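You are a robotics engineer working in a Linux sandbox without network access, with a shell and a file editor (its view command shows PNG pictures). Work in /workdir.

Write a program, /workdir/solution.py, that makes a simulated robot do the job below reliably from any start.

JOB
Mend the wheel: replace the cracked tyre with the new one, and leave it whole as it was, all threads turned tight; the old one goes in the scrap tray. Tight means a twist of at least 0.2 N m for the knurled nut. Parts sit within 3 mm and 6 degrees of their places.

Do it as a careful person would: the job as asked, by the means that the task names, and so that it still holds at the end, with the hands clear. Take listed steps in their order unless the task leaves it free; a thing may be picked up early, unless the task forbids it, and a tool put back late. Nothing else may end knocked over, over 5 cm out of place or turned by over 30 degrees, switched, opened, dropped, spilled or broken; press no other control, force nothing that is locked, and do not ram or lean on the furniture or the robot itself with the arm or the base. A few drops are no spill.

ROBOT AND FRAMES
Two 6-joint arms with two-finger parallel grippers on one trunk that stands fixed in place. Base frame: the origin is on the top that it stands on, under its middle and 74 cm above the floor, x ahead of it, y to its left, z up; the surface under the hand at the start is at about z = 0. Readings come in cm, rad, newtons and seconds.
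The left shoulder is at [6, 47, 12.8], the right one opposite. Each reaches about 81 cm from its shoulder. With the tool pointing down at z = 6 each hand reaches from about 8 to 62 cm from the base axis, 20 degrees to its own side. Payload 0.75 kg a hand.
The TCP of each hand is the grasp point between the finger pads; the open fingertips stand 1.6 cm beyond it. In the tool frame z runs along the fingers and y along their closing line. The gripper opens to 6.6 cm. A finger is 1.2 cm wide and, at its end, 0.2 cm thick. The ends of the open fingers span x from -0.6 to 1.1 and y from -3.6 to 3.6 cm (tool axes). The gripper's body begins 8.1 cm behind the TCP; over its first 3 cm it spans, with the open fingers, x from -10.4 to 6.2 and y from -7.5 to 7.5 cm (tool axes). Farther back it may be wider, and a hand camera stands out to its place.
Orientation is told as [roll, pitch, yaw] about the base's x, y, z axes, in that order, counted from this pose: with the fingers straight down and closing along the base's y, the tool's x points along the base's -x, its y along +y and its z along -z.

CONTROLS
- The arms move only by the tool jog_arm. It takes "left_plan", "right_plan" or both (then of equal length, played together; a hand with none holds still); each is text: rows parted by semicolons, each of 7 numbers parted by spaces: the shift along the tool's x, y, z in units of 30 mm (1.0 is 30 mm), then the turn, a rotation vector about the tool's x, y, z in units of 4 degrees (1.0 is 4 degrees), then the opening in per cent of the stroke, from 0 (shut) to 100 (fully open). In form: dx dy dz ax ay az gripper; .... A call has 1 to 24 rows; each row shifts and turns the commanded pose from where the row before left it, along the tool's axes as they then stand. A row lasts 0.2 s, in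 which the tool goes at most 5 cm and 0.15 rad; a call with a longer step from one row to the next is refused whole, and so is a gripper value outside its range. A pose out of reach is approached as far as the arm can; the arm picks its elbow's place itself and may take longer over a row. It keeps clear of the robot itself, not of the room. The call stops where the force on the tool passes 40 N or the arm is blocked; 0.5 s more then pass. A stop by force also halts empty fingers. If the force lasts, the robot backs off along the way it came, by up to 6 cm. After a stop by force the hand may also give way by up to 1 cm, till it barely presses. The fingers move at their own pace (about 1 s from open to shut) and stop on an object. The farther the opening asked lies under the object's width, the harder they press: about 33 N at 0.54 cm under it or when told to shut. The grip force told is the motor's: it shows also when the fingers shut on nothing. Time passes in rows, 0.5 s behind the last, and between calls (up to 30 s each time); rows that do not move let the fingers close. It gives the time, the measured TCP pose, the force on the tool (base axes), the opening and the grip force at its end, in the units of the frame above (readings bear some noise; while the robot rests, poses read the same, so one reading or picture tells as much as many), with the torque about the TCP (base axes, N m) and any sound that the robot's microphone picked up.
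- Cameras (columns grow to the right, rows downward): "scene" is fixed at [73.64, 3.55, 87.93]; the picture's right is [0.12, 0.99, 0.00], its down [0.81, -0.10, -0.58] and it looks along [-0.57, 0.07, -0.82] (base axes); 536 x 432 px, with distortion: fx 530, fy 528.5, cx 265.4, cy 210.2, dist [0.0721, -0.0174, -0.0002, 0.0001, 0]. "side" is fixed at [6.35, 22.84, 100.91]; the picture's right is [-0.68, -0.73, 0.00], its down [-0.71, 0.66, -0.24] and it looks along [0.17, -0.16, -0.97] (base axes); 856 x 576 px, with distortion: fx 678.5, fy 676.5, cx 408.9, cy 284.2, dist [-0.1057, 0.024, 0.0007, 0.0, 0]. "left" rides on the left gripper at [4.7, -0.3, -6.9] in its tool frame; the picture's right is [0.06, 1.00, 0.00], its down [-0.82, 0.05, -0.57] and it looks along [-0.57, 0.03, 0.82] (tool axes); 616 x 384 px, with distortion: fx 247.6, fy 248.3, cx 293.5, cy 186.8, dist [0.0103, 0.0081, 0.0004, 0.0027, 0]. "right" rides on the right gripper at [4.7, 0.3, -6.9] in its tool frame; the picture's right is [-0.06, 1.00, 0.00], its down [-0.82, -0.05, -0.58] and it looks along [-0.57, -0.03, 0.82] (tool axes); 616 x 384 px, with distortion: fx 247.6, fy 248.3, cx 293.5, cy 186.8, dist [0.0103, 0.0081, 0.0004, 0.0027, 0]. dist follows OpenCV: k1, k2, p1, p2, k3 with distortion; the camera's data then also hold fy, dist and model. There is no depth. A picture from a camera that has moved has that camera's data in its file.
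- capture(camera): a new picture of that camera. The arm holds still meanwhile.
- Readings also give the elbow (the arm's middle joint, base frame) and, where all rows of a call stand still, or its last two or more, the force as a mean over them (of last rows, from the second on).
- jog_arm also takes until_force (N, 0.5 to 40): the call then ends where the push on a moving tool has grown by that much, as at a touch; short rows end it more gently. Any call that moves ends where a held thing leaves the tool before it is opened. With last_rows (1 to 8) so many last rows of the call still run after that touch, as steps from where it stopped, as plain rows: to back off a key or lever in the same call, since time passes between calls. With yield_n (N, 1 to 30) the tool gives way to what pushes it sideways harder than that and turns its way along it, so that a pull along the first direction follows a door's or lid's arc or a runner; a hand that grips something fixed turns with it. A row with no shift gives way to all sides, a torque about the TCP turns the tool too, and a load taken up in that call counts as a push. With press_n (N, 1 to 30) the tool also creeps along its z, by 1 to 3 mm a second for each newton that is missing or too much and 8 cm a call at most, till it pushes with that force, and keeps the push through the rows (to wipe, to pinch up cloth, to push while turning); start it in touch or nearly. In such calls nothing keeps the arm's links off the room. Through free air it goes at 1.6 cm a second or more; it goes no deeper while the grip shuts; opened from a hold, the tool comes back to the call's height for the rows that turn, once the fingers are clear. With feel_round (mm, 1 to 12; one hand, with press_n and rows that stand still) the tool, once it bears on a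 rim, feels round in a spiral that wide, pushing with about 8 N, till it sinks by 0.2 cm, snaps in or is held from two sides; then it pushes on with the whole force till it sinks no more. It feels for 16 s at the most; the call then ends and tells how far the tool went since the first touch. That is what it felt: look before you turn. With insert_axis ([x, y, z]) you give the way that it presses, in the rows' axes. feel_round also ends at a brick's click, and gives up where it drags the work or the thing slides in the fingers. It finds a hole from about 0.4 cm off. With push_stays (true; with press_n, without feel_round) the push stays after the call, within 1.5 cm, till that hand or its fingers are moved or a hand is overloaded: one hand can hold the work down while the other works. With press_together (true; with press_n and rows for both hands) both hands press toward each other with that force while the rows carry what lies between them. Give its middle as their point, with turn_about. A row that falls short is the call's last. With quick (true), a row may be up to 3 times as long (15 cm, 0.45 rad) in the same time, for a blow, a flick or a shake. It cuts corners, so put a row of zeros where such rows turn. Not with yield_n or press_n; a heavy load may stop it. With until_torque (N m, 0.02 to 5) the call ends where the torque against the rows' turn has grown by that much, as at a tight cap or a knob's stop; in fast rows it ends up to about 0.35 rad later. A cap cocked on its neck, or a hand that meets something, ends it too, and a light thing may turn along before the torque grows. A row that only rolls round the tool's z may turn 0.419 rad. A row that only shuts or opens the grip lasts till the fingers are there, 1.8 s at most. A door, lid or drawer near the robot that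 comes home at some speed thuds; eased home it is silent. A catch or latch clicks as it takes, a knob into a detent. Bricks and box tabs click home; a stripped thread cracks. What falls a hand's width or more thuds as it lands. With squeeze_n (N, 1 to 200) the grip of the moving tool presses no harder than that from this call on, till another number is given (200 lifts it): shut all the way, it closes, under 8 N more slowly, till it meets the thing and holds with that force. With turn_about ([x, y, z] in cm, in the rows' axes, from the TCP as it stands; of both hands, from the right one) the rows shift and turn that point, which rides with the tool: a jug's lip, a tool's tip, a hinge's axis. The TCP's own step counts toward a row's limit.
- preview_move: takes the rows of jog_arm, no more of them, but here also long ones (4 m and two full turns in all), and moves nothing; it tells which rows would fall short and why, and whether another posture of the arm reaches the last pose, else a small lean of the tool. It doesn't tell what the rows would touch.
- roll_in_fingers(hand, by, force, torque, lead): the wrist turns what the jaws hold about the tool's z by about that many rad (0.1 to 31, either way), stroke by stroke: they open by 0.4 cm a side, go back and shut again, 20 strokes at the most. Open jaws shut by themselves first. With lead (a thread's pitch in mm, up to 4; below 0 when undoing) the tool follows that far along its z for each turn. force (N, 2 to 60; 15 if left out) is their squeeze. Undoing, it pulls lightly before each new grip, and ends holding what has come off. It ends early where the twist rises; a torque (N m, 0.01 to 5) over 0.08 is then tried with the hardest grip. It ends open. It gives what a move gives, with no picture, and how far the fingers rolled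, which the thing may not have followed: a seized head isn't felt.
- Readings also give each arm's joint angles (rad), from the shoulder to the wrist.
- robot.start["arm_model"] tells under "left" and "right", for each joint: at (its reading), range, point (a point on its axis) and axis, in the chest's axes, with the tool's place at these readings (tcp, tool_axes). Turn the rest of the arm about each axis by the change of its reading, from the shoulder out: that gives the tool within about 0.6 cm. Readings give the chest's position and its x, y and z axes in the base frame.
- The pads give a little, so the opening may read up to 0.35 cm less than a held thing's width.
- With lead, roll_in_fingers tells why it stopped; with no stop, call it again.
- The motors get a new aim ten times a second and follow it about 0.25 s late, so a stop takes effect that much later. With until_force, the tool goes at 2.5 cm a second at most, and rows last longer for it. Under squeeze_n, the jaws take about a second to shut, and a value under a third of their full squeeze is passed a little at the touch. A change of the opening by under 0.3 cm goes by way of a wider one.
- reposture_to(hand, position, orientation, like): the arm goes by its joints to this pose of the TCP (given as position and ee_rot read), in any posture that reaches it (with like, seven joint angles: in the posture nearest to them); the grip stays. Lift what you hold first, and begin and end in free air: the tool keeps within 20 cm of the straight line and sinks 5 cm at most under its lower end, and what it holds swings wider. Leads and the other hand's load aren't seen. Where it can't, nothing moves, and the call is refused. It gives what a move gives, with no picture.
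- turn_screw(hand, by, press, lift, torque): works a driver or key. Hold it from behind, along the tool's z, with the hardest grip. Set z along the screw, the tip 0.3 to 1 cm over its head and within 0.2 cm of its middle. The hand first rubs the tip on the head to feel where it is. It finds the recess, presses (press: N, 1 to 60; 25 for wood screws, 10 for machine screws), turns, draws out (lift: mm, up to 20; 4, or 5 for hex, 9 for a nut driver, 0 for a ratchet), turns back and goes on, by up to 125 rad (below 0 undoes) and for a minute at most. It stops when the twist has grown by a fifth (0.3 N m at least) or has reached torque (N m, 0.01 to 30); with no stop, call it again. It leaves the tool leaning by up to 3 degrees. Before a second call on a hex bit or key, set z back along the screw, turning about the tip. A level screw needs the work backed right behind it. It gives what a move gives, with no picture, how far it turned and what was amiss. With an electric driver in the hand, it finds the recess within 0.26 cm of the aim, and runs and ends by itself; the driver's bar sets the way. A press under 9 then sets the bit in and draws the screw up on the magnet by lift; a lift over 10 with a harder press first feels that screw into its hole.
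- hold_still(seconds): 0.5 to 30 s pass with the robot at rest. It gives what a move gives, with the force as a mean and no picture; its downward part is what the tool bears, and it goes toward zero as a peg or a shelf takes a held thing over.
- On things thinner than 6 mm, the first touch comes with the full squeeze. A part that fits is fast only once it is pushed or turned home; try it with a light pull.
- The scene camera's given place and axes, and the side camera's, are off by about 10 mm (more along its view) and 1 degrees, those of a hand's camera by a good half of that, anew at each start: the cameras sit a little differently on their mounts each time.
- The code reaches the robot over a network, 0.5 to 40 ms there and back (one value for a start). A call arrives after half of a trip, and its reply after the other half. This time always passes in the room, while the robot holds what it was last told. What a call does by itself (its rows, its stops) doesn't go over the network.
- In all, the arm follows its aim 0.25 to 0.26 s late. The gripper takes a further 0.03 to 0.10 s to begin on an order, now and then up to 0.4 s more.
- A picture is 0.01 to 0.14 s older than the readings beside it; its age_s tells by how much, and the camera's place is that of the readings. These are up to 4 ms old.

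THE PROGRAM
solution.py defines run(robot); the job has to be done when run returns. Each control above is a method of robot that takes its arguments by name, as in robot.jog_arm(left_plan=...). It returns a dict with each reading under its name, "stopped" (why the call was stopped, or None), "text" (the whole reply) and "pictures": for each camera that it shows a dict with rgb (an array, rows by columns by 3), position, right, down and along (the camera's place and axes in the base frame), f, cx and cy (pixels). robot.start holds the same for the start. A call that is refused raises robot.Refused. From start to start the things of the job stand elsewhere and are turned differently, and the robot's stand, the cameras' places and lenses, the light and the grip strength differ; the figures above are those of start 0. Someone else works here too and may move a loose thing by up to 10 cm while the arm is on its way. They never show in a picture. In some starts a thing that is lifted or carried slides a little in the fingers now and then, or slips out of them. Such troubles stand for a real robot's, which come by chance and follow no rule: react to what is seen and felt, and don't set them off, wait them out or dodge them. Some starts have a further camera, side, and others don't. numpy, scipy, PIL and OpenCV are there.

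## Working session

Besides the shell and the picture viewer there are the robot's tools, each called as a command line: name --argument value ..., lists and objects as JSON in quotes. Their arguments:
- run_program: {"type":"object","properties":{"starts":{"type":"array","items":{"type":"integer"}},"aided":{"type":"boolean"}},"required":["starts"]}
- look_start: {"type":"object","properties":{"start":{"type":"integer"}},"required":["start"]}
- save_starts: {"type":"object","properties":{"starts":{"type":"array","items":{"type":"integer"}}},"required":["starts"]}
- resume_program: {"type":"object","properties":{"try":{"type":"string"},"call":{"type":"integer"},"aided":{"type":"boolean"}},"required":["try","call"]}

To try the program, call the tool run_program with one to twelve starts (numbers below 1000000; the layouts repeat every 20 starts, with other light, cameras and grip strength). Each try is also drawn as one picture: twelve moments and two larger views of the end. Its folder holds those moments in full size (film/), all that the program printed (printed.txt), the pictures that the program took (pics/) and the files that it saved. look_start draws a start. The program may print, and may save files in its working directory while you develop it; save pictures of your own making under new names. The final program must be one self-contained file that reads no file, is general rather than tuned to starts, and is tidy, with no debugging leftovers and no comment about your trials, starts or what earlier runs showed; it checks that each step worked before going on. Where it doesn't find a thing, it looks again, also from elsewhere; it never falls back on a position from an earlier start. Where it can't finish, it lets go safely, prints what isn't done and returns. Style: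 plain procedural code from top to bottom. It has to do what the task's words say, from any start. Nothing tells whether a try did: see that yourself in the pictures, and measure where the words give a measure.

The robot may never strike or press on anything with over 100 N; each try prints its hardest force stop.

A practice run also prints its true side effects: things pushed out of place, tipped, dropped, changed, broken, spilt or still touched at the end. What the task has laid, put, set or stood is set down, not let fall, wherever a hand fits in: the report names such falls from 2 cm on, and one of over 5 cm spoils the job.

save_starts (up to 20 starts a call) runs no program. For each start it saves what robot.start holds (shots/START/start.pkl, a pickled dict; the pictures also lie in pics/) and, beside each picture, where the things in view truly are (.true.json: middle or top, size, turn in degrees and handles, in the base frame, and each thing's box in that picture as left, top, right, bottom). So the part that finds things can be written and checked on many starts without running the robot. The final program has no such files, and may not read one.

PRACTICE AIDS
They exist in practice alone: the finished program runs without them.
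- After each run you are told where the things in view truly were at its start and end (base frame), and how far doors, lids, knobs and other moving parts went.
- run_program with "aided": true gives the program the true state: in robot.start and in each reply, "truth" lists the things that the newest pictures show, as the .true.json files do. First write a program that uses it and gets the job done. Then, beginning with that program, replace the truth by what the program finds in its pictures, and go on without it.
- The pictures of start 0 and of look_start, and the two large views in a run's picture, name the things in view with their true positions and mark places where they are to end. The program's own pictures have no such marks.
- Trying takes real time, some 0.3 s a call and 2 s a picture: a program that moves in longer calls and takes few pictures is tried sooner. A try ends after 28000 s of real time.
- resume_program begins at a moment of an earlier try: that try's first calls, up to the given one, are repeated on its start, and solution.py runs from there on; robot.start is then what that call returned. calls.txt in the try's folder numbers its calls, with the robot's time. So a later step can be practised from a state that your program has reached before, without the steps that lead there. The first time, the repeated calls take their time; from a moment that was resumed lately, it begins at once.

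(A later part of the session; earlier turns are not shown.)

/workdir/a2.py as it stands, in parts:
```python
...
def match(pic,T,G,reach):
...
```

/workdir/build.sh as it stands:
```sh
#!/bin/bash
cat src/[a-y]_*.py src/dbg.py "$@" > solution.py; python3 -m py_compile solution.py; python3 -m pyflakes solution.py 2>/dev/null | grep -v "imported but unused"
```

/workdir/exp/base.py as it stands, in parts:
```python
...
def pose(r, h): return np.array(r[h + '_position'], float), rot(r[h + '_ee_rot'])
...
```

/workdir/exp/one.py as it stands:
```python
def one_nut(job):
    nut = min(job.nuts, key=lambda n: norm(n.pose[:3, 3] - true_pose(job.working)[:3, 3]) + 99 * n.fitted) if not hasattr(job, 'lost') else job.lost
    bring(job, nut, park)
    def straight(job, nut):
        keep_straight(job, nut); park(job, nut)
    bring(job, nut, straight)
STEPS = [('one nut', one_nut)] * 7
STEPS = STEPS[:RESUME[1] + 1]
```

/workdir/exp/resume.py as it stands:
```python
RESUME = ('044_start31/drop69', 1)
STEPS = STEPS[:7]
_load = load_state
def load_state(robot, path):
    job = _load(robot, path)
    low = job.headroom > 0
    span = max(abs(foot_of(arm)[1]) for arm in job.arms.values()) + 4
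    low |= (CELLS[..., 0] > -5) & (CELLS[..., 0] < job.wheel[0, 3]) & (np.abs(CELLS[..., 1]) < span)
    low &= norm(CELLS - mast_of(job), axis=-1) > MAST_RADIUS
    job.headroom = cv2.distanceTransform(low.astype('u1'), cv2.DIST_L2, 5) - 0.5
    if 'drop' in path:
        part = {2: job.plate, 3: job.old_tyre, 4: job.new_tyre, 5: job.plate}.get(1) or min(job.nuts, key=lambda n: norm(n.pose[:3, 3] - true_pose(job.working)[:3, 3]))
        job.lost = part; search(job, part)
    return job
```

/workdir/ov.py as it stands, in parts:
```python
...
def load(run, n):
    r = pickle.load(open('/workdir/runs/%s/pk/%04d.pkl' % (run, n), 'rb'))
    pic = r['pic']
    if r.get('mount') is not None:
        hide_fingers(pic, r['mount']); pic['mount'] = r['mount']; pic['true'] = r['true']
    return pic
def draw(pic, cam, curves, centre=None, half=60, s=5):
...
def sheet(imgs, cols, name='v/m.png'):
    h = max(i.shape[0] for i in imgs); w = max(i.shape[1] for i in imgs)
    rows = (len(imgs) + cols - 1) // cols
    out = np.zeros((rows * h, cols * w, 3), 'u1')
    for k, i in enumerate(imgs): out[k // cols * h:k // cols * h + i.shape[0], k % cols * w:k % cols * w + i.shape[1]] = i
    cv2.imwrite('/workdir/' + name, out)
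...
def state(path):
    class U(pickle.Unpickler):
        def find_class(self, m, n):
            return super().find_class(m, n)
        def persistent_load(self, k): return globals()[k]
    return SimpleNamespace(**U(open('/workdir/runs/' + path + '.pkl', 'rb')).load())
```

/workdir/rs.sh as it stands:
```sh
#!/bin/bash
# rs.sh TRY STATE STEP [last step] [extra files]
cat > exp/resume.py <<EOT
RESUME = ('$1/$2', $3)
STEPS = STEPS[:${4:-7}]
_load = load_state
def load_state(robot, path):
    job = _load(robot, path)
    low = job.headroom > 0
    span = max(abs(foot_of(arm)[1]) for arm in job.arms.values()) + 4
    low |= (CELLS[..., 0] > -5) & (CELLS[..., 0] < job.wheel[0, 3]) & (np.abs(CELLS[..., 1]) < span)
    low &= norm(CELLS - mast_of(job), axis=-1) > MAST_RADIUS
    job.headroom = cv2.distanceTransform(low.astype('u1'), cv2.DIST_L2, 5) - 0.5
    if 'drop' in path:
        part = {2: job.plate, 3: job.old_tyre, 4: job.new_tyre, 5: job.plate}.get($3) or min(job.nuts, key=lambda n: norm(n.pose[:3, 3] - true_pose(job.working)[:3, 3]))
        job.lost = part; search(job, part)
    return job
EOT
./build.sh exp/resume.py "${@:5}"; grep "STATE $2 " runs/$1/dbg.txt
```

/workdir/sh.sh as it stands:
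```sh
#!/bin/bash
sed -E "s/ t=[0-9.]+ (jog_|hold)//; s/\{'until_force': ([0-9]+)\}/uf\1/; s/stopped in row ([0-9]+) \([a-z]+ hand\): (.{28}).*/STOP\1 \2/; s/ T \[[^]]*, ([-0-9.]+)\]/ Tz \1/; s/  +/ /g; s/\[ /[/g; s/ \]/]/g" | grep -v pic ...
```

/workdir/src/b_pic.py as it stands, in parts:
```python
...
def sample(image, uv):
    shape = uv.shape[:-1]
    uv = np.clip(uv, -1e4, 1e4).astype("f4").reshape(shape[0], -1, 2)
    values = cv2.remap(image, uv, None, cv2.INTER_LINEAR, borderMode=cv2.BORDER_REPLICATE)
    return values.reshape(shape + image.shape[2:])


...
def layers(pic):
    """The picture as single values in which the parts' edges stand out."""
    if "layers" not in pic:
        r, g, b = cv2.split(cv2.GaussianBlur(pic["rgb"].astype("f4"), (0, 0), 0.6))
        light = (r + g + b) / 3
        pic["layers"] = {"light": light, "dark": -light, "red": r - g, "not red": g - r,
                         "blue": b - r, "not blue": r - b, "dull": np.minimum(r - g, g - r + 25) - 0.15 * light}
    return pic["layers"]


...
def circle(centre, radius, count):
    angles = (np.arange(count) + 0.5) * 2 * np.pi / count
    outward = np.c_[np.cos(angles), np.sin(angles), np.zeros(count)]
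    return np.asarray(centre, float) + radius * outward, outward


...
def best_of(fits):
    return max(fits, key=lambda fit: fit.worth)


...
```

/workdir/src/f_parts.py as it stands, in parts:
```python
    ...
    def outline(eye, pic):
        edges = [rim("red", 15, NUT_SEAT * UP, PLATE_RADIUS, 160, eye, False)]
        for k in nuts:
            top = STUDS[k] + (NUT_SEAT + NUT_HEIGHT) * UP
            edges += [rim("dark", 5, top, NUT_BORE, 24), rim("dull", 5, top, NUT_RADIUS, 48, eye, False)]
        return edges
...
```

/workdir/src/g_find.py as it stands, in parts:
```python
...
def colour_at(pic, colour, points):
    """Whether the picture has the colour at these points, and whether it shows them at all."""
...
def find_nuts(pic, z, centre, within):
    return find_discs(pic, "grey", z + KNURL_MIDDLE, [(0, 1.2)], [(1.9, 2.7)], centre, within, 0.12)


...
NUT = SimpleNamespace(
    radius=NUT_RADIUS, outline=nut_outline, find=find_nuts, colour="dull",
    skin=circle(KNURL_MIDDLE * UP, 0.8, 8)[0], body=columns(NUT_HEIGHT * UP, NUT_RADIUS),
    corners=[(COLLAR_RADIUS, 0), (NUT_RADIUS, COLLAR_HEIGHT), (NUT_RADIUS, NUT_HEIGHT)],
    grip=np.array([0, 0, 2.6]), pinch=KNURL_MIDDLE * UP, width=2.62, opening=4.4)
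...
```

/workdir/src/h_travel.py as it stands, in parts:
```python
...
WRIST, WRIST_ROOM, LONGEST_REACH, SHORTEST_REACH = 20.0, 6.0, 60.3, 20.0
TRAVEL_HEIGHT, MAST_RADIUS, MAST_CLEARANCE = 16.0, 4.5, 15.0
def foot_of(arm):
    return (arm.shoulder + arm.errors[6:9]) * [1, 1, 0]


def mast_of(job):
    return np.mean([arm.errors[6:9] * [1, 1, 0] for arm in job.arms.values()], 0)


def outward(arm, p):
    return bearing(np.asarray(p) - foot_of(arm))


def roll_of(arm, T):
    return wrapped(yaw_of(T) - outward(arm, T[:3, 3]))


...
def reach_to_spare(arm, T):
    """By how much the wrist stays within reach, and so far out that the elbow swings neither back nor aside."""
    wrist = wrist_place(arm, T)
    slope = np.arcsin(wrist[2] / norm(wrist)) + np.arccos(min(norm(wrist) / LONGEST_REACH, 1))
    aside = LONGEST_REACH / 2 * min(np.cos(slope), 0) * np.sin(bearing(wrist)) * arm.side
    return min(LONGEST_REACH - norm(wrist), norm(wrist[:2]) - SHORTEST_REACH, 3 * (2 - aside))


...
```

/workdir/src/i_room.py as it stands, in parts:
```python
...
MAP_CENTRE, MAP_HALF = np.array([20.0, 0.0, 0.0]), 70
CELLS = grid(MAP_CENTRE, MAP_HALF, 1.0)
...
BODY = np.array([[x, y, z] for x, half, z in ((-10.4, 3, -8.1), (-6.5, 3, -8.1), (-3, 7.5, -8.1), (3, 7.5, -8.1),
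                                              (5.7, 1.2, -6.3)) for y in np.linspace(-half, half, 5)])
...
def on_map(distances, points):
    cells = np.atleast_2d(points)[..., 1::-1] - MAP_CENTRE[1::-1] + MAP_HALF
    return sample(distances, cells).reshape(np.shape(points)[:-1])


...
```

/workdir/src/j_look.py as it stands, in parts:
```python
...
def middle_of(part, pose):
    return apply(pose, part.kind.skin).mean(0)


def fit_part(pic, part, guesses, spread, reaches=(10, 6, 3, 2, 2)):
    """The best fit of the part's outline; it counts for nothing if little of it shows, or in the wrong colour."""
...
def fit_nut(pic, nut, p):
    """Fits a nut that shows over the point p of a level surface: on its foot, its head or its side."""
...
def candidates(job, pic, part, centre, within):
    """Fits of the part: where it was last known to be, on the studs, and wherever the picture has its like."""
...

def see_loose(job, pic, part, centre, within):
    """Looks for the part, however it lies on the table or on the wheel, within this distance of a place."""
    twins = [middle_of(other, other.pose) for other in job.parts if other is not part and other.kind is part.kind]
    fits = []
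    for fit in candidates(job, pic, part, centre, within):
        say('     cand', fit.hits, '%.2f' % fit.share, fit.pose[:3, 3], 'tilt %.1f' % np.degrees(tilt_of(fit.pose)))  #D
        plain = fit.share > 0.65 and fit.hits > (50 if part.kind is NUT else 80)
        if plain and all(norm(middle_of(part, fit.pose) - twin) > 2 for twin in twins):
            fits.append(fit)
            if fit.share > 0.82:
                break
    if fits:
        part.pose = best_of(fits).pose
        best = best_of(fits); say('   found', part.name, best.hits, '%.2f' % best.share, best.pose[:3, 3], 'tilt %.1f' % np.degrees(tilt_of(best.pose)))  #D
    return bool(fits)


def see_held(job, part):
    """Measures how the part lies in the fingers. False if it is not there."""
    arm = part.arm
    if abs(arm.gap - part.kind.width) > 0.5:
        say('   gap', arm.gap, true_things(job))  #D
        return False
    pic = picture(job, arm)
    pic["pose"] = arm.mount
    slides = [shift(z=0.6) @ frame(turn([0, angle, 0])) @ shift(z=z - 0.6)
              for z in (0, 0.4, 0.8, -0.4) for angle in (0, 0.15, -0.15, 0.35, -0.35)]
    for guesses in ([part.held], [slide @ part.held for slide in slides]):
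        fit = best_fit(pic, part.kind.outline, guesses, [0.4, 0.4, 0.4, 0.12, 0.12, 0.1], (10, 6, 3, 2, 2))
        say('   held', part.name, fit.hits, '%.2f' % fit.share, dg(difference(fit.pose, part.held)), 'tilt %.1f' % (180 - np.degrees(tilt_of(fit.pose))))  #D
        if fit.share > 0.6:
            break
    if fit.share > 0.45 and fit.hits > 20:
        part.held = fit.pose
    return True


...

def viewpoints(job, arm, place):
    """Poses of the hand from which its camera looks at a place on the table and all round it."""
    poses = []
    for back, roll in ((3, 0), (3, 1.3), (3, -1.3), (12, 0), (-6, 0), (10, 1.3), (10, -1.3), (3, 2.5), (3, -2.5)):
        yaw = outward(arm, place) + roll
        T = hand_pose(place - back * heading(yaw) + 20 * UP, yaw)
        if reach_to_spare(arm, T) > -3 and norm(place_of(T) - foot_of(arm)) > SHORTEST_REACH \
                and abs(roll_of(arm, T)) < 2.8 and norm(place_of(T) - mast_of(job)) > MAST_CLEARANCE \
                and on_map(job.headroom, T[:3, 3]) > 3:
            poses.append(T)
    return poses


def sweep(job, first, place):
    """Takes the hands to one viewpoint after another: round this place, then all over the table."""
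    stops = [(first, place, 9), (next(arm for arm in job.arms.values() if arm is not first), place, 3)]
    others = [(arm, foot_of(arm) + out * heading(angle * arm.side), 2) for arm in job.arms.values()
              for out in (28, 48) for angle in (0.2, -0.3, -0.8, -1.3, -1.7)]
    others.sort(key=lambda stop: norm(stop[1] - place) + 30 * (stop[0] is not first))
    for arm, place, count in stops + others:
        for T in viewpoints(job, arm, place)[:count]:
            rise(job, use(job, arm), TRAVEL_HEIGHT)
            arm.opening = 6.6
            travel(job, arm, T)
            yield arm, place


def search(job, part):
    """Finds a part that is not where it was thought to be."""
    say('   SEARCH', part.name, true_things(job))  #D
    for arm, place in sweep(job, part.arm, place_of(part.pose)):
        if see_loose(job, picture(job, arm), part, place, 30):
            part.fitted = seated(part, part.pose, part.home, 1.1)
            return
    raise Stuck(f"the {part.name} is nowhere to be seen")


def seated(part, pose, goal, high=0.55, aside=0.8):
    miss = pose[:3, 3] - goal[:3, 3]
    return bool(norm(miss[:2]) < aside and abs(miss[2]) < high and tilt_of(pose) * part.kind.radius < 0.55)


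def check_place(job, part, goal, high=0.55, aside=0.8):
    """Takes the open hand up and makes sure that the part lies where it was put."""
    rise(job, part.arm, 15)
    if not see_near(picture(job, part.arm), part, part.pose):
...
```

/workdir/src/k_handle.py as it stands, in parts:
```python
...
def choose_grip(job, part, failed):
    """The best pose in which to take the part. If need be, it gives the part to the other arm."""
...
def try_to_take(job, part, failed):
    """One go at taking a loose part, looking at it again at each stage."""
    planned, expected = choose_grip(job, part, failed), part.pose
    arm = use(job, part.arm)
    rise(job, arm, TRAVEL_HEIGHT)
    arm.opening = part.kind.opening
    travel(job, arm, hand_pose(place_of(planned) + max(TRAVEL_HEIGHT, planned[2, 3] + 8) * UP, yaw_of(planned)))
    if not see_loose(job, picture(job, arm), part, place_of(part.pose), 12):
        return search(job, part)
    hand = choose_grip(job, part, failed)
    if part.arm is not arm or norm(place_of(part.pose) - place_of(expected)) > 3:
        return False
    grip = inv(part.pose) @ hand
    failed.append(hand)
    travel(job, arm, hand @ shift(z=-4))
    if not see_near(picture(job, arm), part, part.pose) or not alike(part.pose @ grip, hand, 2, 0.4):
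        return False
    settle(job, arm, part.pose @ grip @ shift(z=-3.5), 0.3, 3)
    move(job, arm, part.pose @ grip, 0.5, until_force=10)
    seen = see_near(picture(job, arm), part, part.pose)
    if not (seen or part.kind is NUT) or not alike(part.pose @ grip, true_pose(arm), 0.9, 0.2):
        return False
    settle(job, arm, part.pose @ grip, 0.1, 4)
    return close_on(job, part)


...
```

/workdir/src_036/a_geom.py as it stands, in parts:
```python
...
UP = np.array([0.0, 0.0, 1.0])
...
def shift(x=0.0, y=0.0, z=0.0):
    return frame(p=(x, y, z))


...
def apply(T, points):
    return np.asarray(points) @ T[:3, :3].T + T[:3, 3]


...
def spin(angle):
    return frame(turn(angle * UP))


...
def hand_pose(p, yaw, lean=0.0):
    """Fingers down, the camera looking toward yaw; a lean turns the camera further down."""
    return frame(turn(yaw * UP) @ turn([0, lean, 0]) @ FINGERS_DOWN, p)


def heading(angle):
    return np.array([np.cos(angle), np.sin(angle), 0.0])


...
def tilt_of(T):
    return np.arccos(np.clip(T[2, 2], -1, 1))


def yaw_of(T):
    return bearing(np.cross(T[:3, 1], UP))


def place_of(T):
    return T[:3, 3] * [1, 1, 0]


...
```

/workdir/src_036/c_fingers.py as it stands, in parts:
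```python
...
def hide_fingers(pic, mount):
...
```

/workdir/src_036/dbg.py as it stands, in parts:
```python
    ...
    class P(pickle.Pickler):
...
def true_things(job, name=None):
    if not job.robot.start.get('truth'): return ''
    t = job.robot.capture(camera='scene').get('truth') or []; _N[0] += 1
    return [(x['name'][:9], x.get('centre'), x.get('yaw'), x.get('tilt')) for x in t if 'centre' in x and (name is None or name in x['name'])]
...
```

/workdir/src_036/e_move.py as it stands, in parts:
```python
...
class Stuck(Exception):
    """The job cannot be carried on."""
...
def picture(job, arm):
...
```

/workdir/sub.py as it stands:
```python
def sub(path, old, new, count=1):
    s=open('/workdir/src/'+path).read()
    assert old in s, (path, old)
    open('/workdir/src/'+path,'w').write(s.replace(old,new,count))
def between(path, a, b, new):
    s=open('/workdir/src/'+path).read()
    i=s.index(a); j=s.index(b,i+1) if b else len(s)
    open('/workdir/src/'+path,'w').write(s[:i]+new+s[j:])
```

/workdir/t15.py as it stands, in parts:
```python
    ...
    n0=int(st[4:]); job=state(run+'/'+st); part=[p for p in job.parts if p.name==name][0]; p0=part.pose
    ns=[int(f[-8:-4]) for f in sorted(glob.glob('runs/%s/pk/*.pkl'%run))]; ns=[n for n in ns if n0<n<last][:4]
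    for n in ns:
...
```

```bash
cd /workdir; grep -v "cand\|picture" runs/048_start31/dbg.txt | ./sh.sh 170 | tail -30
```

```text
#119 l [36.38 20.38 19.8] yaw 5.7 lean [-0.1 -0.2] F [3.4 -2.9 0.6] Tz 0.05 gap 6.56 0.1 
#120 l [46.05 33.44 19.77] yaw -16.8 lean [-0.2 -0.7] F [-4.6 2.4 -1.4] Tz -0.01 gap 6.56 0.1 
#122 l [47.04 29.54 20.21] yaw 56.6 lean [-0.2 0.] F [-6.3 2.2 -3.4] Tz -0.04 gap 6.56 0.1 
#124 l [27.03 50.99 19.96] yaw 11.7 lean [0.6 -0.3] F [4. 1.4 0.8] Tz -0.01 gap 6.56 0.0 
#126 l [30.17 48.04 19.94] yaw 80.0 lean [-0.2 -0.3] F [3.5 -7.7 -1.7] Tz -0.66 gap 6.56 0.0 
#128 l [22.29 26.15 19.74] yaw 34.3 lean [0.3 1.3] F [-2.9 2.1 -1.3] Tz 0.0 gap 6.56 0.1 
#129 l [-3.44 20.07 19.7] yaw -22.7 lean [0.7 0.4] F [0.3 2.6 -2.2] Tz -0.02 gap 6.56 0.1 
#131 l [-0.47 19.41 19.73] yaw -97.3 lean [0.1 -0.2] F [-0.1 -0.4 0.6] Tz -0.01 gap 6.56 0.0 
#132 l [2.19 19.21 20.01] yaw -171.9 lean [-0. -0.1] F [-0.4 2.8 -1.5] Tz 0.0 gap 6.56 0.1 
#134 l [14.81 2.89 20.06] yaw -74.6 lean [-0.5 0.1] F [-0.4 3.8 -0.8] Tz -0.03 gap 6.56 0.1 
#136 l [12.56 0.23 19.73] yaw -0.2 lean [0.1 0.3] F [-0.8 6.3 -1.6] Tz 0.0 gap 6.56 0.0 
#138 l [49.44 48.09 19.74] yaw 88.0 lean [-0.8 -1.9] F [-15.6 -18.6 -1.1] Tz 1.34 gap 6.56 0.1 
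#140 l [44.26 51.22 19.98] yaw 39.4 lean [0.5 -0.4] F [-3.7 -16.4 1.5] Tz -0.43 gap 6.56 0.0 
#141 l [39.3 51.93 19.8] yaw 9.3 lean [0.7 -0.4] F [-4.3 -0.5 -2.2] Tz -0.01 gap 6.56 0.1 STOP7 the arm was blocked (hand on
#143 l [29.42 36.88 24.35] yaw -20.2 lean [0.6 0.1] F [2.8 -0.4 2.] Tz -0.05 gap 6.56 0.0 
#144 r [15.23 -4.79 19.97] yaw 74.4 lean [0.5 -0.4] F [-1.4 -6. -2.4] Tz 0.02 gap 6.6 0.2 
#146 r [18.7 -2.91 19.78] yaw 149.2 lean [-0.2 -0.5] F [-2.2 -6.9 -2.6] Tz 0.0 gap 6.6 0.1 
#148 r [13.26 -22.48 20.05] yaw 149.1 lean [0.1 0.6] F [0.5 4. 1.3] Tz 0.0 gap 6.6 0.1 
#150 r [10.53 -21.72 19.92] yaw 74.5 lean [0.1 -0.] F [-1.3 -3.3 -2.5] Tz -0.02 gap 6.6 0.1 
#151 r [7.62 -20.83 19.96] yaw 0.0 lean [-0.2 -0.] F [-0.5 -2.7 -1.9] Tz 0.01 gap 6.6 0.1 
#153 r [5.06 -20.59 20.06] yaw 85.8 lean [0.3 0.5] F [0.3 1.9 0.] Tz 0.01 gap 6.6 0.0 
#154 r [2.7 -20.46 19.96] yaw 171.8 lean [-0. -0.2] F [0.8 -3.1 -2.4] Tz 0.05 gap 6.6 0.0 
#156 r [-0.18 -20.78 20.02] yaw 97.6 lean [0. -0.2] F [0.8 -0.8 -0.2] Tz 0.01 gap 6.6 0.0 
#157 r [-3.08 -21.24 19.96] yaw 22.8 lean [0.2 -0.2] F [0.2 -2.2 -1.3] Tz 0.02 gap 6.6 0.2 
 found nut 61 0.69 [22.67 -0.52 0.65] tilt 72.1
===== one nut
STUCK the nut lies where no hand can take it [('new tyre', [14.1, -28.4, 1.5], -77.0, 0), ('clamp pla', [16.5, -4.5, 9.9], -90.0, 0), ('knurled n', [20.5, -4.5, 10.7], -9
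#160 r [-3.13 -21.19 20.01] yaw 22.8 lean [0.1 0.] F [0.3 -1.9 -0.6] Tz -0.01 gap 6.6 0.1 
#161 r [15.46 -23.83 21.77] yaw 21.3 lean [-0.5 -0.2] F [-1.6 -3.5 -3.3] Tz 0.0 gap 6.6 0.0 
#162 r [29.49 -38.09 23.94] yaw 19.9 lean [-0.4 0.5] F [-3.7 -1. -3.] Tz -0.03 gap 6.6 0.1 
```

```bash
cd /workdir && cat > t22.py <<'EOF'
from ov import *
import sys
run=sys.argv[1]; P=np.array([float(a) for a in sys.argv[2].split(',')]); ims=[]
for f in sorted(glob.glob('runs/%s/pk/*.pkl'%run))[:int(sys.argv[3])]:
    n=int(f[-8:-4]); pic=load(run,n)
    if 'pose' not in pic: continue
    if colour_at(pic,'grey',P[None])[1][0]<1: continue
    nut=SimpleNamespace(kind=NUT,pose=shift(*P))
    c=find_nuts(pic,0,P,30)
    rank=[k for k,(s,p) in enumerate(c) if norm((p-P)[:2])<2.5]
    near=find_nuts(pic,0,P,3)
    if near:
        fit=best_of([fit_nut(pic,nut,p) for _,p in near[:2]])
        print(n,'rank',rank,'score %.2f'%near[0][0],fit.hits,'%.2f'%fit.share,fit.pose[:3,3],np.degrees(tilt_of(fit.pose)).round(), 'dist %.0f'%norm(pic['pose'][:3,3]-P))
        E=NUT.outline(apply(inv(fit.pose),pic['pose'][:3,3]),pic)
    else: print(n,'none'); E=[]
    im=draw(pic,pic['pose'],[(apply(fit.pose,e.points),G) for e in E],P,36,4); cv2.putText(im,str(n),(4,20),0,0.7,(255,255,255),2); ims.append(im)
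sheet(ims[:15],5)
EOF
python3 t22.py 048_start31 19.9,15.8,1.7 40
```

```text
73 rank [0] score 0.83 75 0.62 [21.424 14.848  1.458] 90.0 dist 30
78 rank [0] score 0.83 63 0.54 [19.126 14.789  1.405] 90.0 dist 33
80 rank [0, 4] score 0.81 29 0.46 [17.775 17.251  1.309] 90.0 dist 28
83 rank [0] score 0.77 58 0.48 [21.323 14.992  1.496] 90.0 dist 25
87 rank [0] score 0.88 61 0.50 [21.886 15.101  1.258] 90.0 dist 38
100 rank [0, 1] score 0.82 34 0.51 [19.458 13.717  0.739] 72.0 dist 26
103 rank [0] score 0.83 61 0.51 [21.29  14.952  0.754] 72.0 dist 31
105 rank [0] score 0.81 51 0.42 [19.776 17.093  0.746] 72.0 dist 34
110 rank [0, 5] score 0.76 73 0.62 [21.258 15.069  1.309] 90.0 dist 30
113 rank [1] score 0.78 50 0.41 [19.671 13.452  1.372] 90.0 dist 26
115 rank [0] score 0.79 74 0.60 [21.268 14.829  1.347] 90.0 dist 26
118 rank [0, 2, 5] score 0.85 73 0.60 [21.091 14.978  1.503] 90.0 dist 27
130 rank [0] score 0.74 91 0.81 [21.068 15.246  1.53 ] 90.0 dist 37
145 rank [2] score 0.76 77 0.63 [21.102 15.426  1.296] 90.0 dist 36
```

View /workdir/v/m.png

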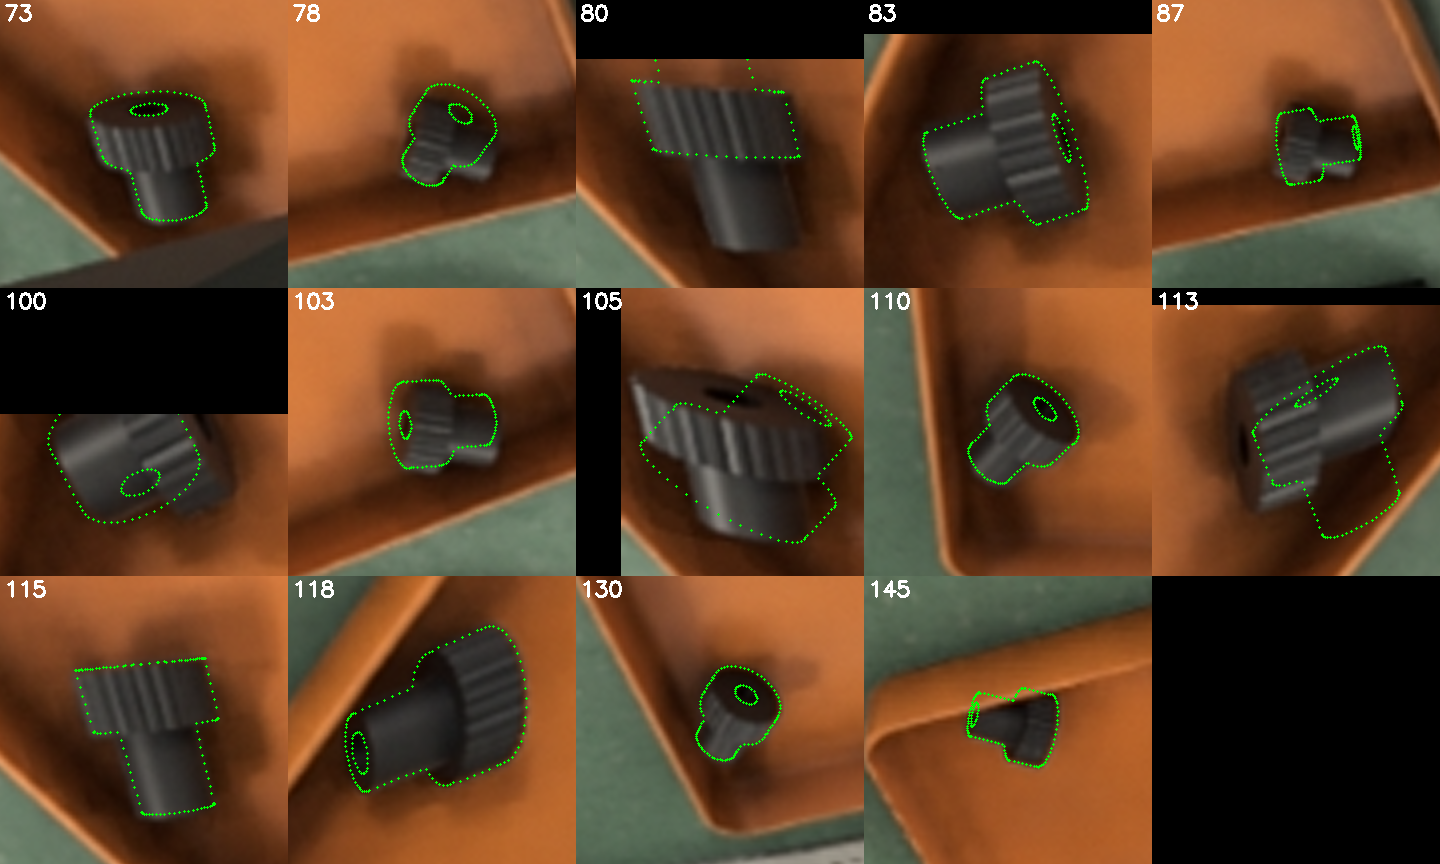

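```bash
cd /workdir && cat t18.py; ls runs | wc -l; du -sh runs; df -h /workdir | tail -1; ls -d runs/04[4-8]* runs/036* runs/035* | tr '\n' ' '
```

```text
from ov import *
import re,sys
def say(*a): pass
cases=[]
for d in sorted(glob.glob('runs/036_*')+glob.glob('runs/044_*')):
    L=open(d+'/dbg.txt').read().split('\n')
    for a,b in zip(L,L[1:]):
        m=re.match(r'#(\d+) picture',a); k=re.match(r' +held nut (\d+) ([\d.]+) \[(.*)\] tilt (.*)',b)
        if m and k and float(k[4])<6: cases.append((d[5:],int(m[1])))
print(len(cases))
res=[]
for run,n in cases:
    pic=load(run,n); layers(pic); pic['pose']=pic['mount']; out=[]
    r,g,b=cv2.split(cv2.GaussianBlur(pic["rgb"].astype("f4"),(0,0),0.6)); light=(r+g+b)/3
    for L in (pic['layers']['dull'], -np.maximum(g-r,r-g-25)-0.15*light):
        pic['layers']['dull']=L
        T=inv(hand_pose([0,0,2.6],0))
        for _ in range(2):
            fit=best_fit(pic,nut_outline,[T],[0.4,0.4,0.4,0.12,0.12,0.1],(10,6,3,2,2)); T=fit.pose
        out.append(fit)
    res.append(np.r_[out[0].share,out[1].share,dg(difference(out[1].pose,out[0].pose))[:5], out[0].pose[1,3], out[1].pose[1,3], np.degrees(out[0].pose[1,2]), np.degrees(out[1].pose[1,2])])
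res=np.array(res); print(np.percentile(res,[1,5,25,50,75,95,99],axis=0))
146
7.2G	runs
/dev/vda        252G  8.7G   73G  11% /
runs/035_start11 runs/035_start12 runs/035_start14 runs/035_start3 runs/035_start4 runs/035_start6 runs/035_start7 runs/035_start8 runs/036_start40 runs/036_start41 runs/036_start42 runs/036_start43 runs/036_start44 runs/036_start45 runs/036_start46 runs/036_start47 runs/036_start48 runs/036_start49 runs/036_start50 runs/036_start51 runs/044_start20 runs/044_start21 runs/044_start22 runs/044_start23 runs/044_start25 runs/044_start26 runs/044_start27 runs/044_start29 runs/044_start30 runs/044_start31 runs/044_start36 runs/044_start38 runs/045_start26 runs/046_start25 runs/047_start31 runs/048_start31 
```

```bash
cd /workdir && cat > t23.py <<'EOF'
from ov import *
import re,sys,random
def say(*a): pass
def variants(pic):
    r,g,b=cv2.split(cv2.GaussianBlur(pic["rgb"].astype("f4"),(0,0),0.6)); light=(r+g+b)/3
    u=(r-g)/(light+20)
    w=(r-b)/(light+20)
    return {'A':np.minimum(r-g,g-r+25)-0.15*light,
      'B':np.minimum(r-g,12-60*u)-0.15*light,
      'C':np.minimum(r-g,10-1.5*(r-g))-0.15*light,
      'D':np.minimum(r-g,np.minimum(g-r+25,b-r+15))-0.15*light,
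      'E':np.minimum(80*u,10-60*u)-0.1*light,
      'F':np.minimum(r-g,12-50*w)-0.15*light}
tray=[('048_start31',n,np.array([19.9,15.8,0])) for n in (73,78,83,87,103,110,115,118,130,145)]
rest=[]
for d in sorted(glob.glob('runs/03[3-6]_*')+glob.glob('runs/04[0-7]_*')):
    n=None
    for l in open(d+'/dbg.txt'):
        m=re.match(r'#(\d+) picture',l)
        if m: n=int(m[1])
        k=re.match(r' +(found|see) nut (\d+) ([\d.]+) \[(.*)\] tilt (.*)',l)
        if k and float(k[3])>0.5: 
            p=np.array(k[4].split(),float); rest.append((d[5:],n,p,float(k[5]),k[1]))
random.seed(1)
lying=[c[:3] for c in rest if c[3]>30 and c[4]=='found']; up=[c[:3] for c in rest if c[3]<10 and c[2][2]<2 and c[4]=='found']; onplate=[c[:3] for c in rest if c[3]<10 and c[2][2]>8]
print(len(lying),len(up),len(onplate))
nut=SimpleNamespace(kind=NUT,pose=np.eye(4))
for name,cases in (('tray',tray),('lying',random.sample(lying,24)),('up',random.sample(up,10)),('plate',random.sample(onplate,24))):
    out={}
    for run,n,P in cases:
        pic=load(run,n); layers(pic)
        if name=='plate': f0=fit_part(pic,nut,[shift(*P)],[0.3,0.3,0.3,0.025,0.025,0.1])
        else:
            near=find_nuts(pic,0,P,3)
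            if not near: continue
            pic['layers']['dull']=variants(pic)['B' if name=='tray' else 'A']
            f0=fit_nut(pic,nut,near[0][1])
        for k,L in variants(pic).items():
            pic['layers']['dull']=L
            f=fit_part(pic,nut,[f0.pose@shift(0.1,0.1,0)],[0.3,0.3,0.3,0.025,0.025,0.1])
            out.setdefault(k,[]).append(f.share)
    for k,v in out.items(): print(name,k,np.percentile(v,[0,10,25,50,75]).round(2), np.round(v,2) if name=='tray' else '')
EOF
time python3 t23.py
```

```text
114 158 101
tray A [0.36 0.43 0.48 0.54 0.62] [0.36 0.5  0.52 0.47 0.44 0.67 0.56 0.61 0.73 0.63]
tray B [0.4  0.56 0.64 0.7  0.77] [0.4  0.73 0.67 0.77 0.63 0.77 0.78 0.67 0.83 0.58]
tray C [0.45 0.55 0.57 0.67 0.9 ] [0.45 0.58 0.84 0.56 0.56 0.94 0.92 0.72 0.99 0.62]
tray D [0.47 0.54 0.57 0.67 0.81] [0.47 0.6  0.81 0.55 0.55 0.85 0.8  0.71 0.96 0.63]
tray E [0.43 0.57 0.64 0.69 0.76] [0.43 0.72 0.65 0.76 0.66 0.76 0.78 0.64 0.81 0.58]
tray F [0.38 0.58 0.67 0.72 0.77] [0.38 0.72 0.72 0.77 0.67 0.76 0.79 0.67 0.83 0.6 ]
lying A [0.83 0.86 0.91 0.97 0.98] 
lying B [0.83 0.86 0.91 0.97 0.98] 
lying C [0.83 0.86 0.91 0.97 0.98] 
lying D [0.83 0.86 0.9  0.97 0.98] 
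lying E [0.6  0.75 0.84 0.94 0.98] 
lying F [0.83 0.86 0.91 0.96 0.98] 
up A [0.85 0.92 0.94 0.96 0.99] 
up B [0.85 0.92 0.94 0.96 0.99] 
up C [0.85 0.92 0.94 0.96 0.99] 
up D [0.85 0.91 0.94 0.96 0.99] 
up E [0.82 0.83 0.84 0.88 0.89] 
up F [0.85 0.92 0.94 0.96 0.99] 
plate A [0.89 0.92 0.95 0.98 0.99] 
plate B [0.85 0.89 0.92 0.94 0.98] 
plate C [0.89 0.92 0.95 0.98 1.  ] 
plate D [0.89 0.92 0.95 0.98 0.99] 
plate E [0.84 0.89 0.91 0.94 0.98] 
plate F [0.86 0.9  0.92 0.96 0.98] 
real	0m40.226s
user	0m33.786s
sys	0m0.296s
```

```bash
cd /workdir && python3 - <<'EOF'
s=open('t23.py').read()
i=s.index("    return {'A'"); j=s.index("tray=[")
s=s[:i]+'''    return {'A':np.minimum(r-g,g-r+25)-0.15*light,
      'B':np.minimum(r-g,12-60*u)-0.15*light,
      'C':np.minimum(r-g,10-1.5*(r-g))-0.15*light,
      'C2':np.minimum(r-g,10-2.5*(r-g))-0.15*light,
      'C3':np.minimum(r-g,5-(r-g))-0.15*light,
      'C4':np.minimum(r-g,10-1.5*(r-g)*np.sqrt(80/(light+20)))-0.15*light,
      'C5':np.minimum(r-g,10-(r-g)-30*u)-0.15*light}
'''+s[j:]
open('t23.py','w').write(s)
s=open('t18.py').read()
s=s.replace("for L in (pic['layers']['dull'], -np.maximum(g-r,r-g-25)-0.15*light):","for L in (pic['layers']['dull'], np.minimum(r-g,10-1.5*(r-g))-0.15*light):")
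open('t18.py','w').write(s)
EOF
python3 t23.py & python3 t18.py > /tmp/t18.txt; wait; cat /tmp/t18.txt
```

```text
114 158 101
tray A [0.36 0.43 0.48 0.54 0.62] [0.36 0.5  0.52 0.47 0.44 0.67 0.56 0.61 0.73 0.63]
tray B [0.4  0.56 0.64 0.7  0.77] [0.4  0.73 0.67 0.77 0.63 0.77 0.78 0.67 0.83 0.58]
tray C [0.45 0.55 0.57 0.67 0.9 ] [0.45 0.58 0.84 0.56 0.56 0.94 0.92 0.72 0.99 0.62]
tray C2 [0.41 0.58 0.61 0.68 0.92] [0.41 0.63 0.84 0.59 0.64 0.96 0.94 0.72 0.99 0.6 ]
tray C3 [0.46 0.51 0.55 0.67 0.88] [0.46 0.52 0.85 0.56 0.55 0.92 0.89 0.72 0.98 0.62]
tray C4 [0.38 0.47 0.65 0.7  0.8 ] [0.38 0.7  0.73 0.7  0.63 0.91 0.83 0.69 0.99 0.48]
tray C5 [0.36 0.58 0.61 0.69 0.8 ] [0.36 0.72 0.73 0.63 0.61 0.91 0.83 0.66 0.98 0.61]
lying A [0.83 0.86 0.91 0.97 0.98] 
lying B [0.83 0.86 0.91 0.97 0.98] 
lying C [0.83 0.86 0.91 0.97 0.98] 
lying C2 [0.83 0.86 0.9  0.95 0.98] 
lying C3 [0.83 0.86 0.91 0.95 0.98] 
lying C4 [0.83 0.86 0.91 0.97 0.98] 
lying C5 [0.83 0.86 0.91 0.97 0.98] 
up A [0.85 0.92 0.94 0.96 0.99] 
up B [0.85 0.92 0.94 0.96 0.99] 
up C [0.85 0.92 0.94 0.96 0.99] 
up C2 [0.85 0.9  0.94 0.96 0.99] 
up C3 [0.85 0.9  0.93 0.96 0.99] 
up C4 [0.85 0.92 0.94 0.96 0.99] 
up C5 [0.85 0.92 0.94 0.96 0.99] 
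plate A [0.89 0.92 0.95 0.98 0.99] 
plate B [0.85 0.89 0.92 0.94 0.98] 
plate C [0.89 0.92 0.95 0.98 1.  ] 
plate C2 [0.9  0.92 0.95 0.99 1.  ] 
plate C3 [0.89 0.91 0.95 0.99 1.  ] 
plate C4 [0.89 0.92 0.95 0.98 0.99] 
plate C5 [0.9  0.93 0.95 0.98 1.  ] 
370
[[ 0.702  0.698 -0.03  -0.019 -0.115 -0.396 -0.624 -0.031 -0.034 -1.466 -1.467]
 [ 0.769  0.754 -0.015 -0.006 -0.017 -0.15  -0.146 -0.026 -0.027 -0.884 -0.859]
 [ 0.844  0.833 -0.003 -0.001 -0.    -0.014 -0.02  -0.01  -0.01  -0.273 -0.285]
 [ 0.897  0.897  0.     0.     0.     0.     0.     0.002  0.002 -0.006 -0.009]
 [ 0.94   0.939  0.001  0.001  0.008  0.021  0.05   0.01   0.011  0.214  0.221]
 [ 0.985  0.985  0.007  0.006  0.028  0.122  0.21   0.032  0.03   0.752  0.711]
 [ 1.     1.     0.051  0.018  0.048  0.357  0.386  0.056  0.054  1.163  1.147]]
```

```bash
cd /workdir && python3 - <<'EOF'
from sub import *
sub('b_pic.py','''"dull": np.minimum(r - g, g - r + 25) - 0.15 * light}''','''"dull": np.minimum(r - g, 1.5 * (g - r) + 10) - 0.15 * light}''')
between('j_look.py','def see_loose(','def see_held(','''def loose_fits(job, pic, part, centre, within):
    """Fair fits of the part, however it lies on the table or on the wheel, within this distance of a place."""
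    twins = [middle_of(other, other.pose) for other in job.parts if other is not part and other.kind is part.kind]
    fits = []
    for fit in candidates(job, pic, part, centre, within):
        say('     cand', fit.hits, '%.2f' % fit.share, fit.pose[:3, 3], 'tilt %.1f' % np.degrees(tilt_of(fit.pose)))  #D
        fair = fit.share > 0.62 and fit.hits > (50 if part.kind is NUT else 80)
        if fair and all(norm(middle_of(part, fit.pose) - twin) > 2 for twin in twins):
            fits.append(fit)
            if fit.share > 0.82:
                break
    if fits:  #D
        best = best_of(fits); say('   found', part.name, best.hits, '%.2f' % best.share, best.pose[:3, 3], 'tilt %.1f' % np.degrees(tilt_of(best.pose)))  #D
    return fits


''')
between('j_look.py','def viewpoints(','def sweep(','''def viewpoints(job, arm, place):
    """Poses of the hand from which its camera looks at a place on the table and all round it."""
    poses = []
    for back, roll in ((3, 0), (3, 1.3), (3, -1.3), (12, 0), (-6, 0), (10, 1.3), (10, -1.3), (3, 2.5), (3, -2.5)):
        yaw = outward(arm, place) + roll
        T = hand_pose(place - back * heading(yaw) + 20 * UP, yaw)
        swept = np.vstack([apply(T @ spin(share * roll_of(arm, T)), BODY) for share in (0, 0.3, 0.6, 1)])
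        if reach_to_spare(arm, T) > -3 and norm(place_of(T) - foot_of(arm)) > SHORTEST_REACH \\
                and abs(roll_of(arm, T)) < 2.8 and norm(place_of(T) - mast_of(job)) > MAST_CLEARANCE \\
                and on_map(job.headroom, swept).min() > 0:
            poses.append(T)
    return poses


''')
between('j_look.py','def search(','def seated(','''def search(job, part):
    """Finds a part that is not where it was thought to be. A doubtful sighting has to be borne out by another."""
    say('   SEARCH', part.name, true_things(job))  #D
    doubtful, sure = [], []
    for arm, place in sweep(job, part.arm, place_of(part.pose)):
        fits = loose_fits(job, picture(job, arm), part, place, 30)
        sure = [fit for fit in fits if fit.share > 0.8
                or any(norm(middle_of(part, fit.pose) - middle_of(part, other.pose)) < 2 for other in doubtful)]
        doubtful += fits
        if sure:
            break
    if not doubtful:
        raise Stuck(f"the {part.name} is nowhere to be seen")
    part.pose = best_of(sure or doubtful).pose
    part.fitted = seated(part, part.pose, part.home, 1.1)


''')
sub('k_handle.py','''    if not see_loose(job, picture(job, arm), part, place_of(part.pose), 12):
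        return search(job, part)
    hand = choose_grip(job, part, failed)
''','''    fits = loose_fits(job, picture(job, arm), part, place_of(part.pose), 12)
    if not fits:
        failed.append(planned)
        return search(job, part)
    part.pose = best_of(fits).pose
    hand = choose_grip(job, part, failed)
''')
EOF
grep -n "see_loose" src/*.py exp/*.py
cat > t24.py <<'EOF'
from ov import *
import sys
ims=[]
def rise(*a): pass
def use(job,arm): return arm
POSE=[None]
def travel(job,arm,T): POSE[0]=T
for d in sorted(glob.glob('runs/036_*'))+['runs/044_start%d'%k for k in (36,38,29)]:
    job=state(d[5:]+'/step1')
    low = job.headroom > 0
    span = max(abs(foot_of(arm)[1]) for arm in job.arms.values()) + 4
    low |= (CELLS[..., 0] > -5) & (CELLS[..., 0] < job.wheel[0, 3]) & (np.abs(CELLS[..., 1]) < span)
    low &= norm(CELLS - mast_of(job), axis=-1) > MAST_RADIUS
    job.headroom = cv2.distanceTransform(low.astype('u1'), cv2.DIST_L2, 5) - 0.5
    n=int(sorted(glob.glob(d+'/pk/*.pkl'))[-1][-8:-4]); pic=load(d[5:],n); pic['gap']=6.6; pic.pop('hidden'); hide_fingers(pic,pic['mount'])
    count=np.zeros(CELLS.shape[:2]); P=[]
    for arm,place in sweep(job,job.arms['left'],place_of(job.wheel)):
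        pic['pose']=POSE[0]@arm.mount; P.append(POSE[0])
        count+=colour_at(pic,'grey',CELLS)[1]*(norm(CELLS-place,axis=-1)<30)*(norm(CELLS-pic['pose'][:3,3],axis=-1)<42)
    im=np.zeros(count.shape+(3,),'u1'); im[...,1]=np.clip(count,0,3)*70; im[...,2]=(job.headroom<0)*160
    im=cv2.resize(im,None,fx=2,fy=2,interpolation=0)
    for T in P:
        c=(T[1::-1,3]-MAP_CENTRE[1::-1]+MAP_HALF)*2; e=c+heading(yaw_of(T))[1::-1]*12
        cv2.circle(im,tuple(c.astype(int)),2,(255,255,255),-1); cv2.line(im,tuple(c.astype(int)),tuple(e.astype(int)),(255,255,255))
    im=np.ascontiguousarray(im[::-1,::-1]); cv2.putText(im,d[-2:]+' n=%d tray %d'%(len(P),len(viewpoints(job,job.old_tyre.arm,place_of(job.tray)))),(4,20),0,0.6,(255,255,255),2); ims.append(im)
sheet(ims,5)
EOF
python3 t24.py
```

```text
Traceback (most recent call last):
  File "/workdir/t24.py", line 17, in <module>
    for arm,place in sweep(job,job.arms['left'],place_of(job.wheel)):
                     ~~~~~^^^^^^^^^^^^^^^^^^^^^^^^^^^^^^^^^^^^^^^^^^
  File "<string>", line 1101, in sweep
  File "<string>", line 817, in use
  File "<string>", line 811, in rest
  File "<string>", line 806, in travel
  File "<string>", line 806, in <genexpr>
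  File "<string>", line 483, in move
  File "<string>", line 453, in play
  File "<string>", line 430, in call
AttributeError: 'types.SimpleNamespace' object has no attribute 'robot'
```

View /workdir/v/m.png

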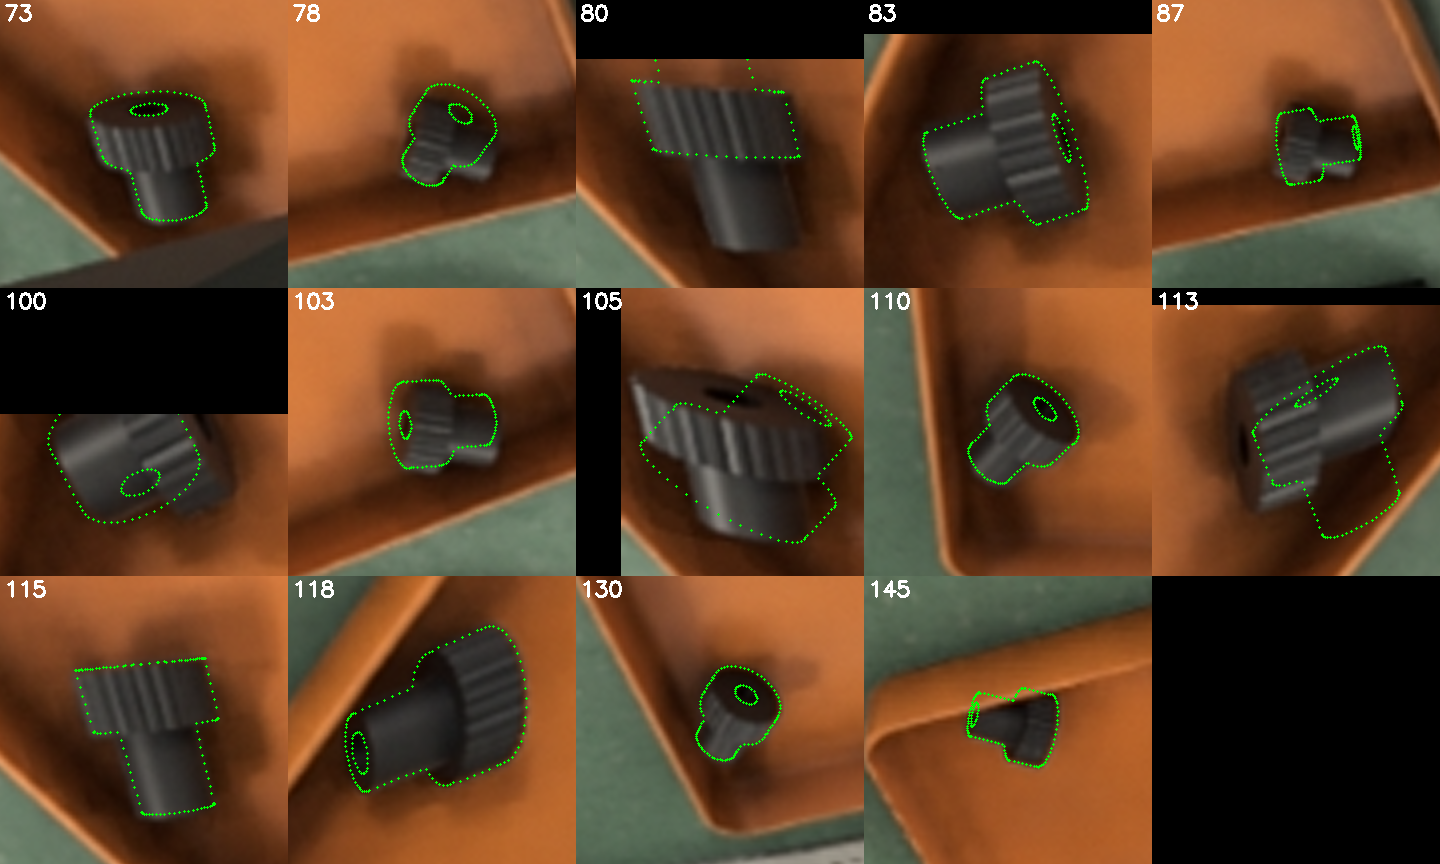

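```bash
cd /workdir && sed -i 's/^for d in sorted(glob.glob(.runs\/036/import ov; ov.rise,ov.use,ov.travel=rise,use,travel\n&/' t24.py && python3 t24.py
```

```text
(no output)
```

View /workdir/v/m.png

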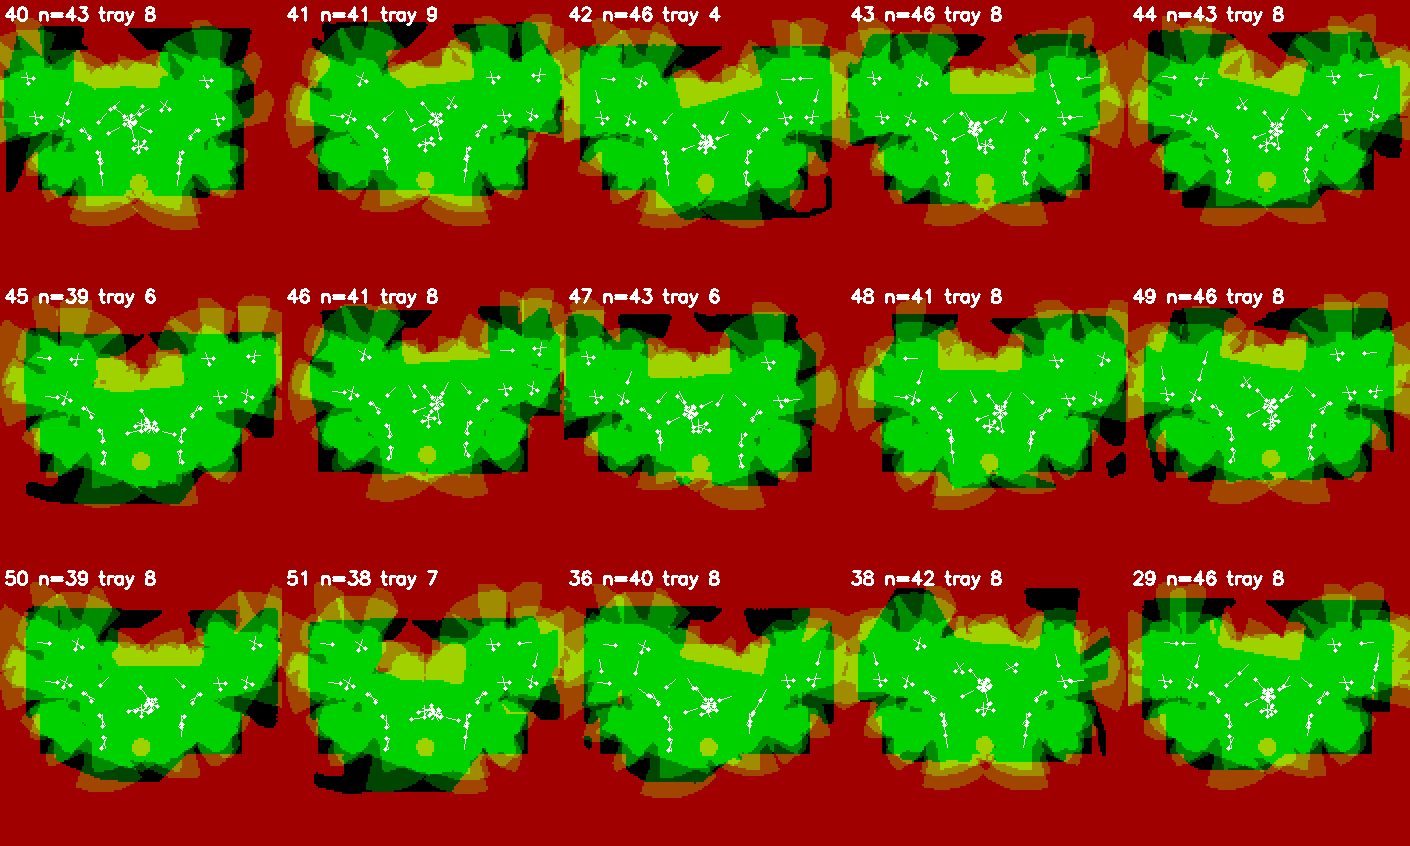

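```bash
cd /workdir && ./rs.sh 044_start31 drop69 1 7 exp/one.py
```

```text
STATE drop69 after call 69
```

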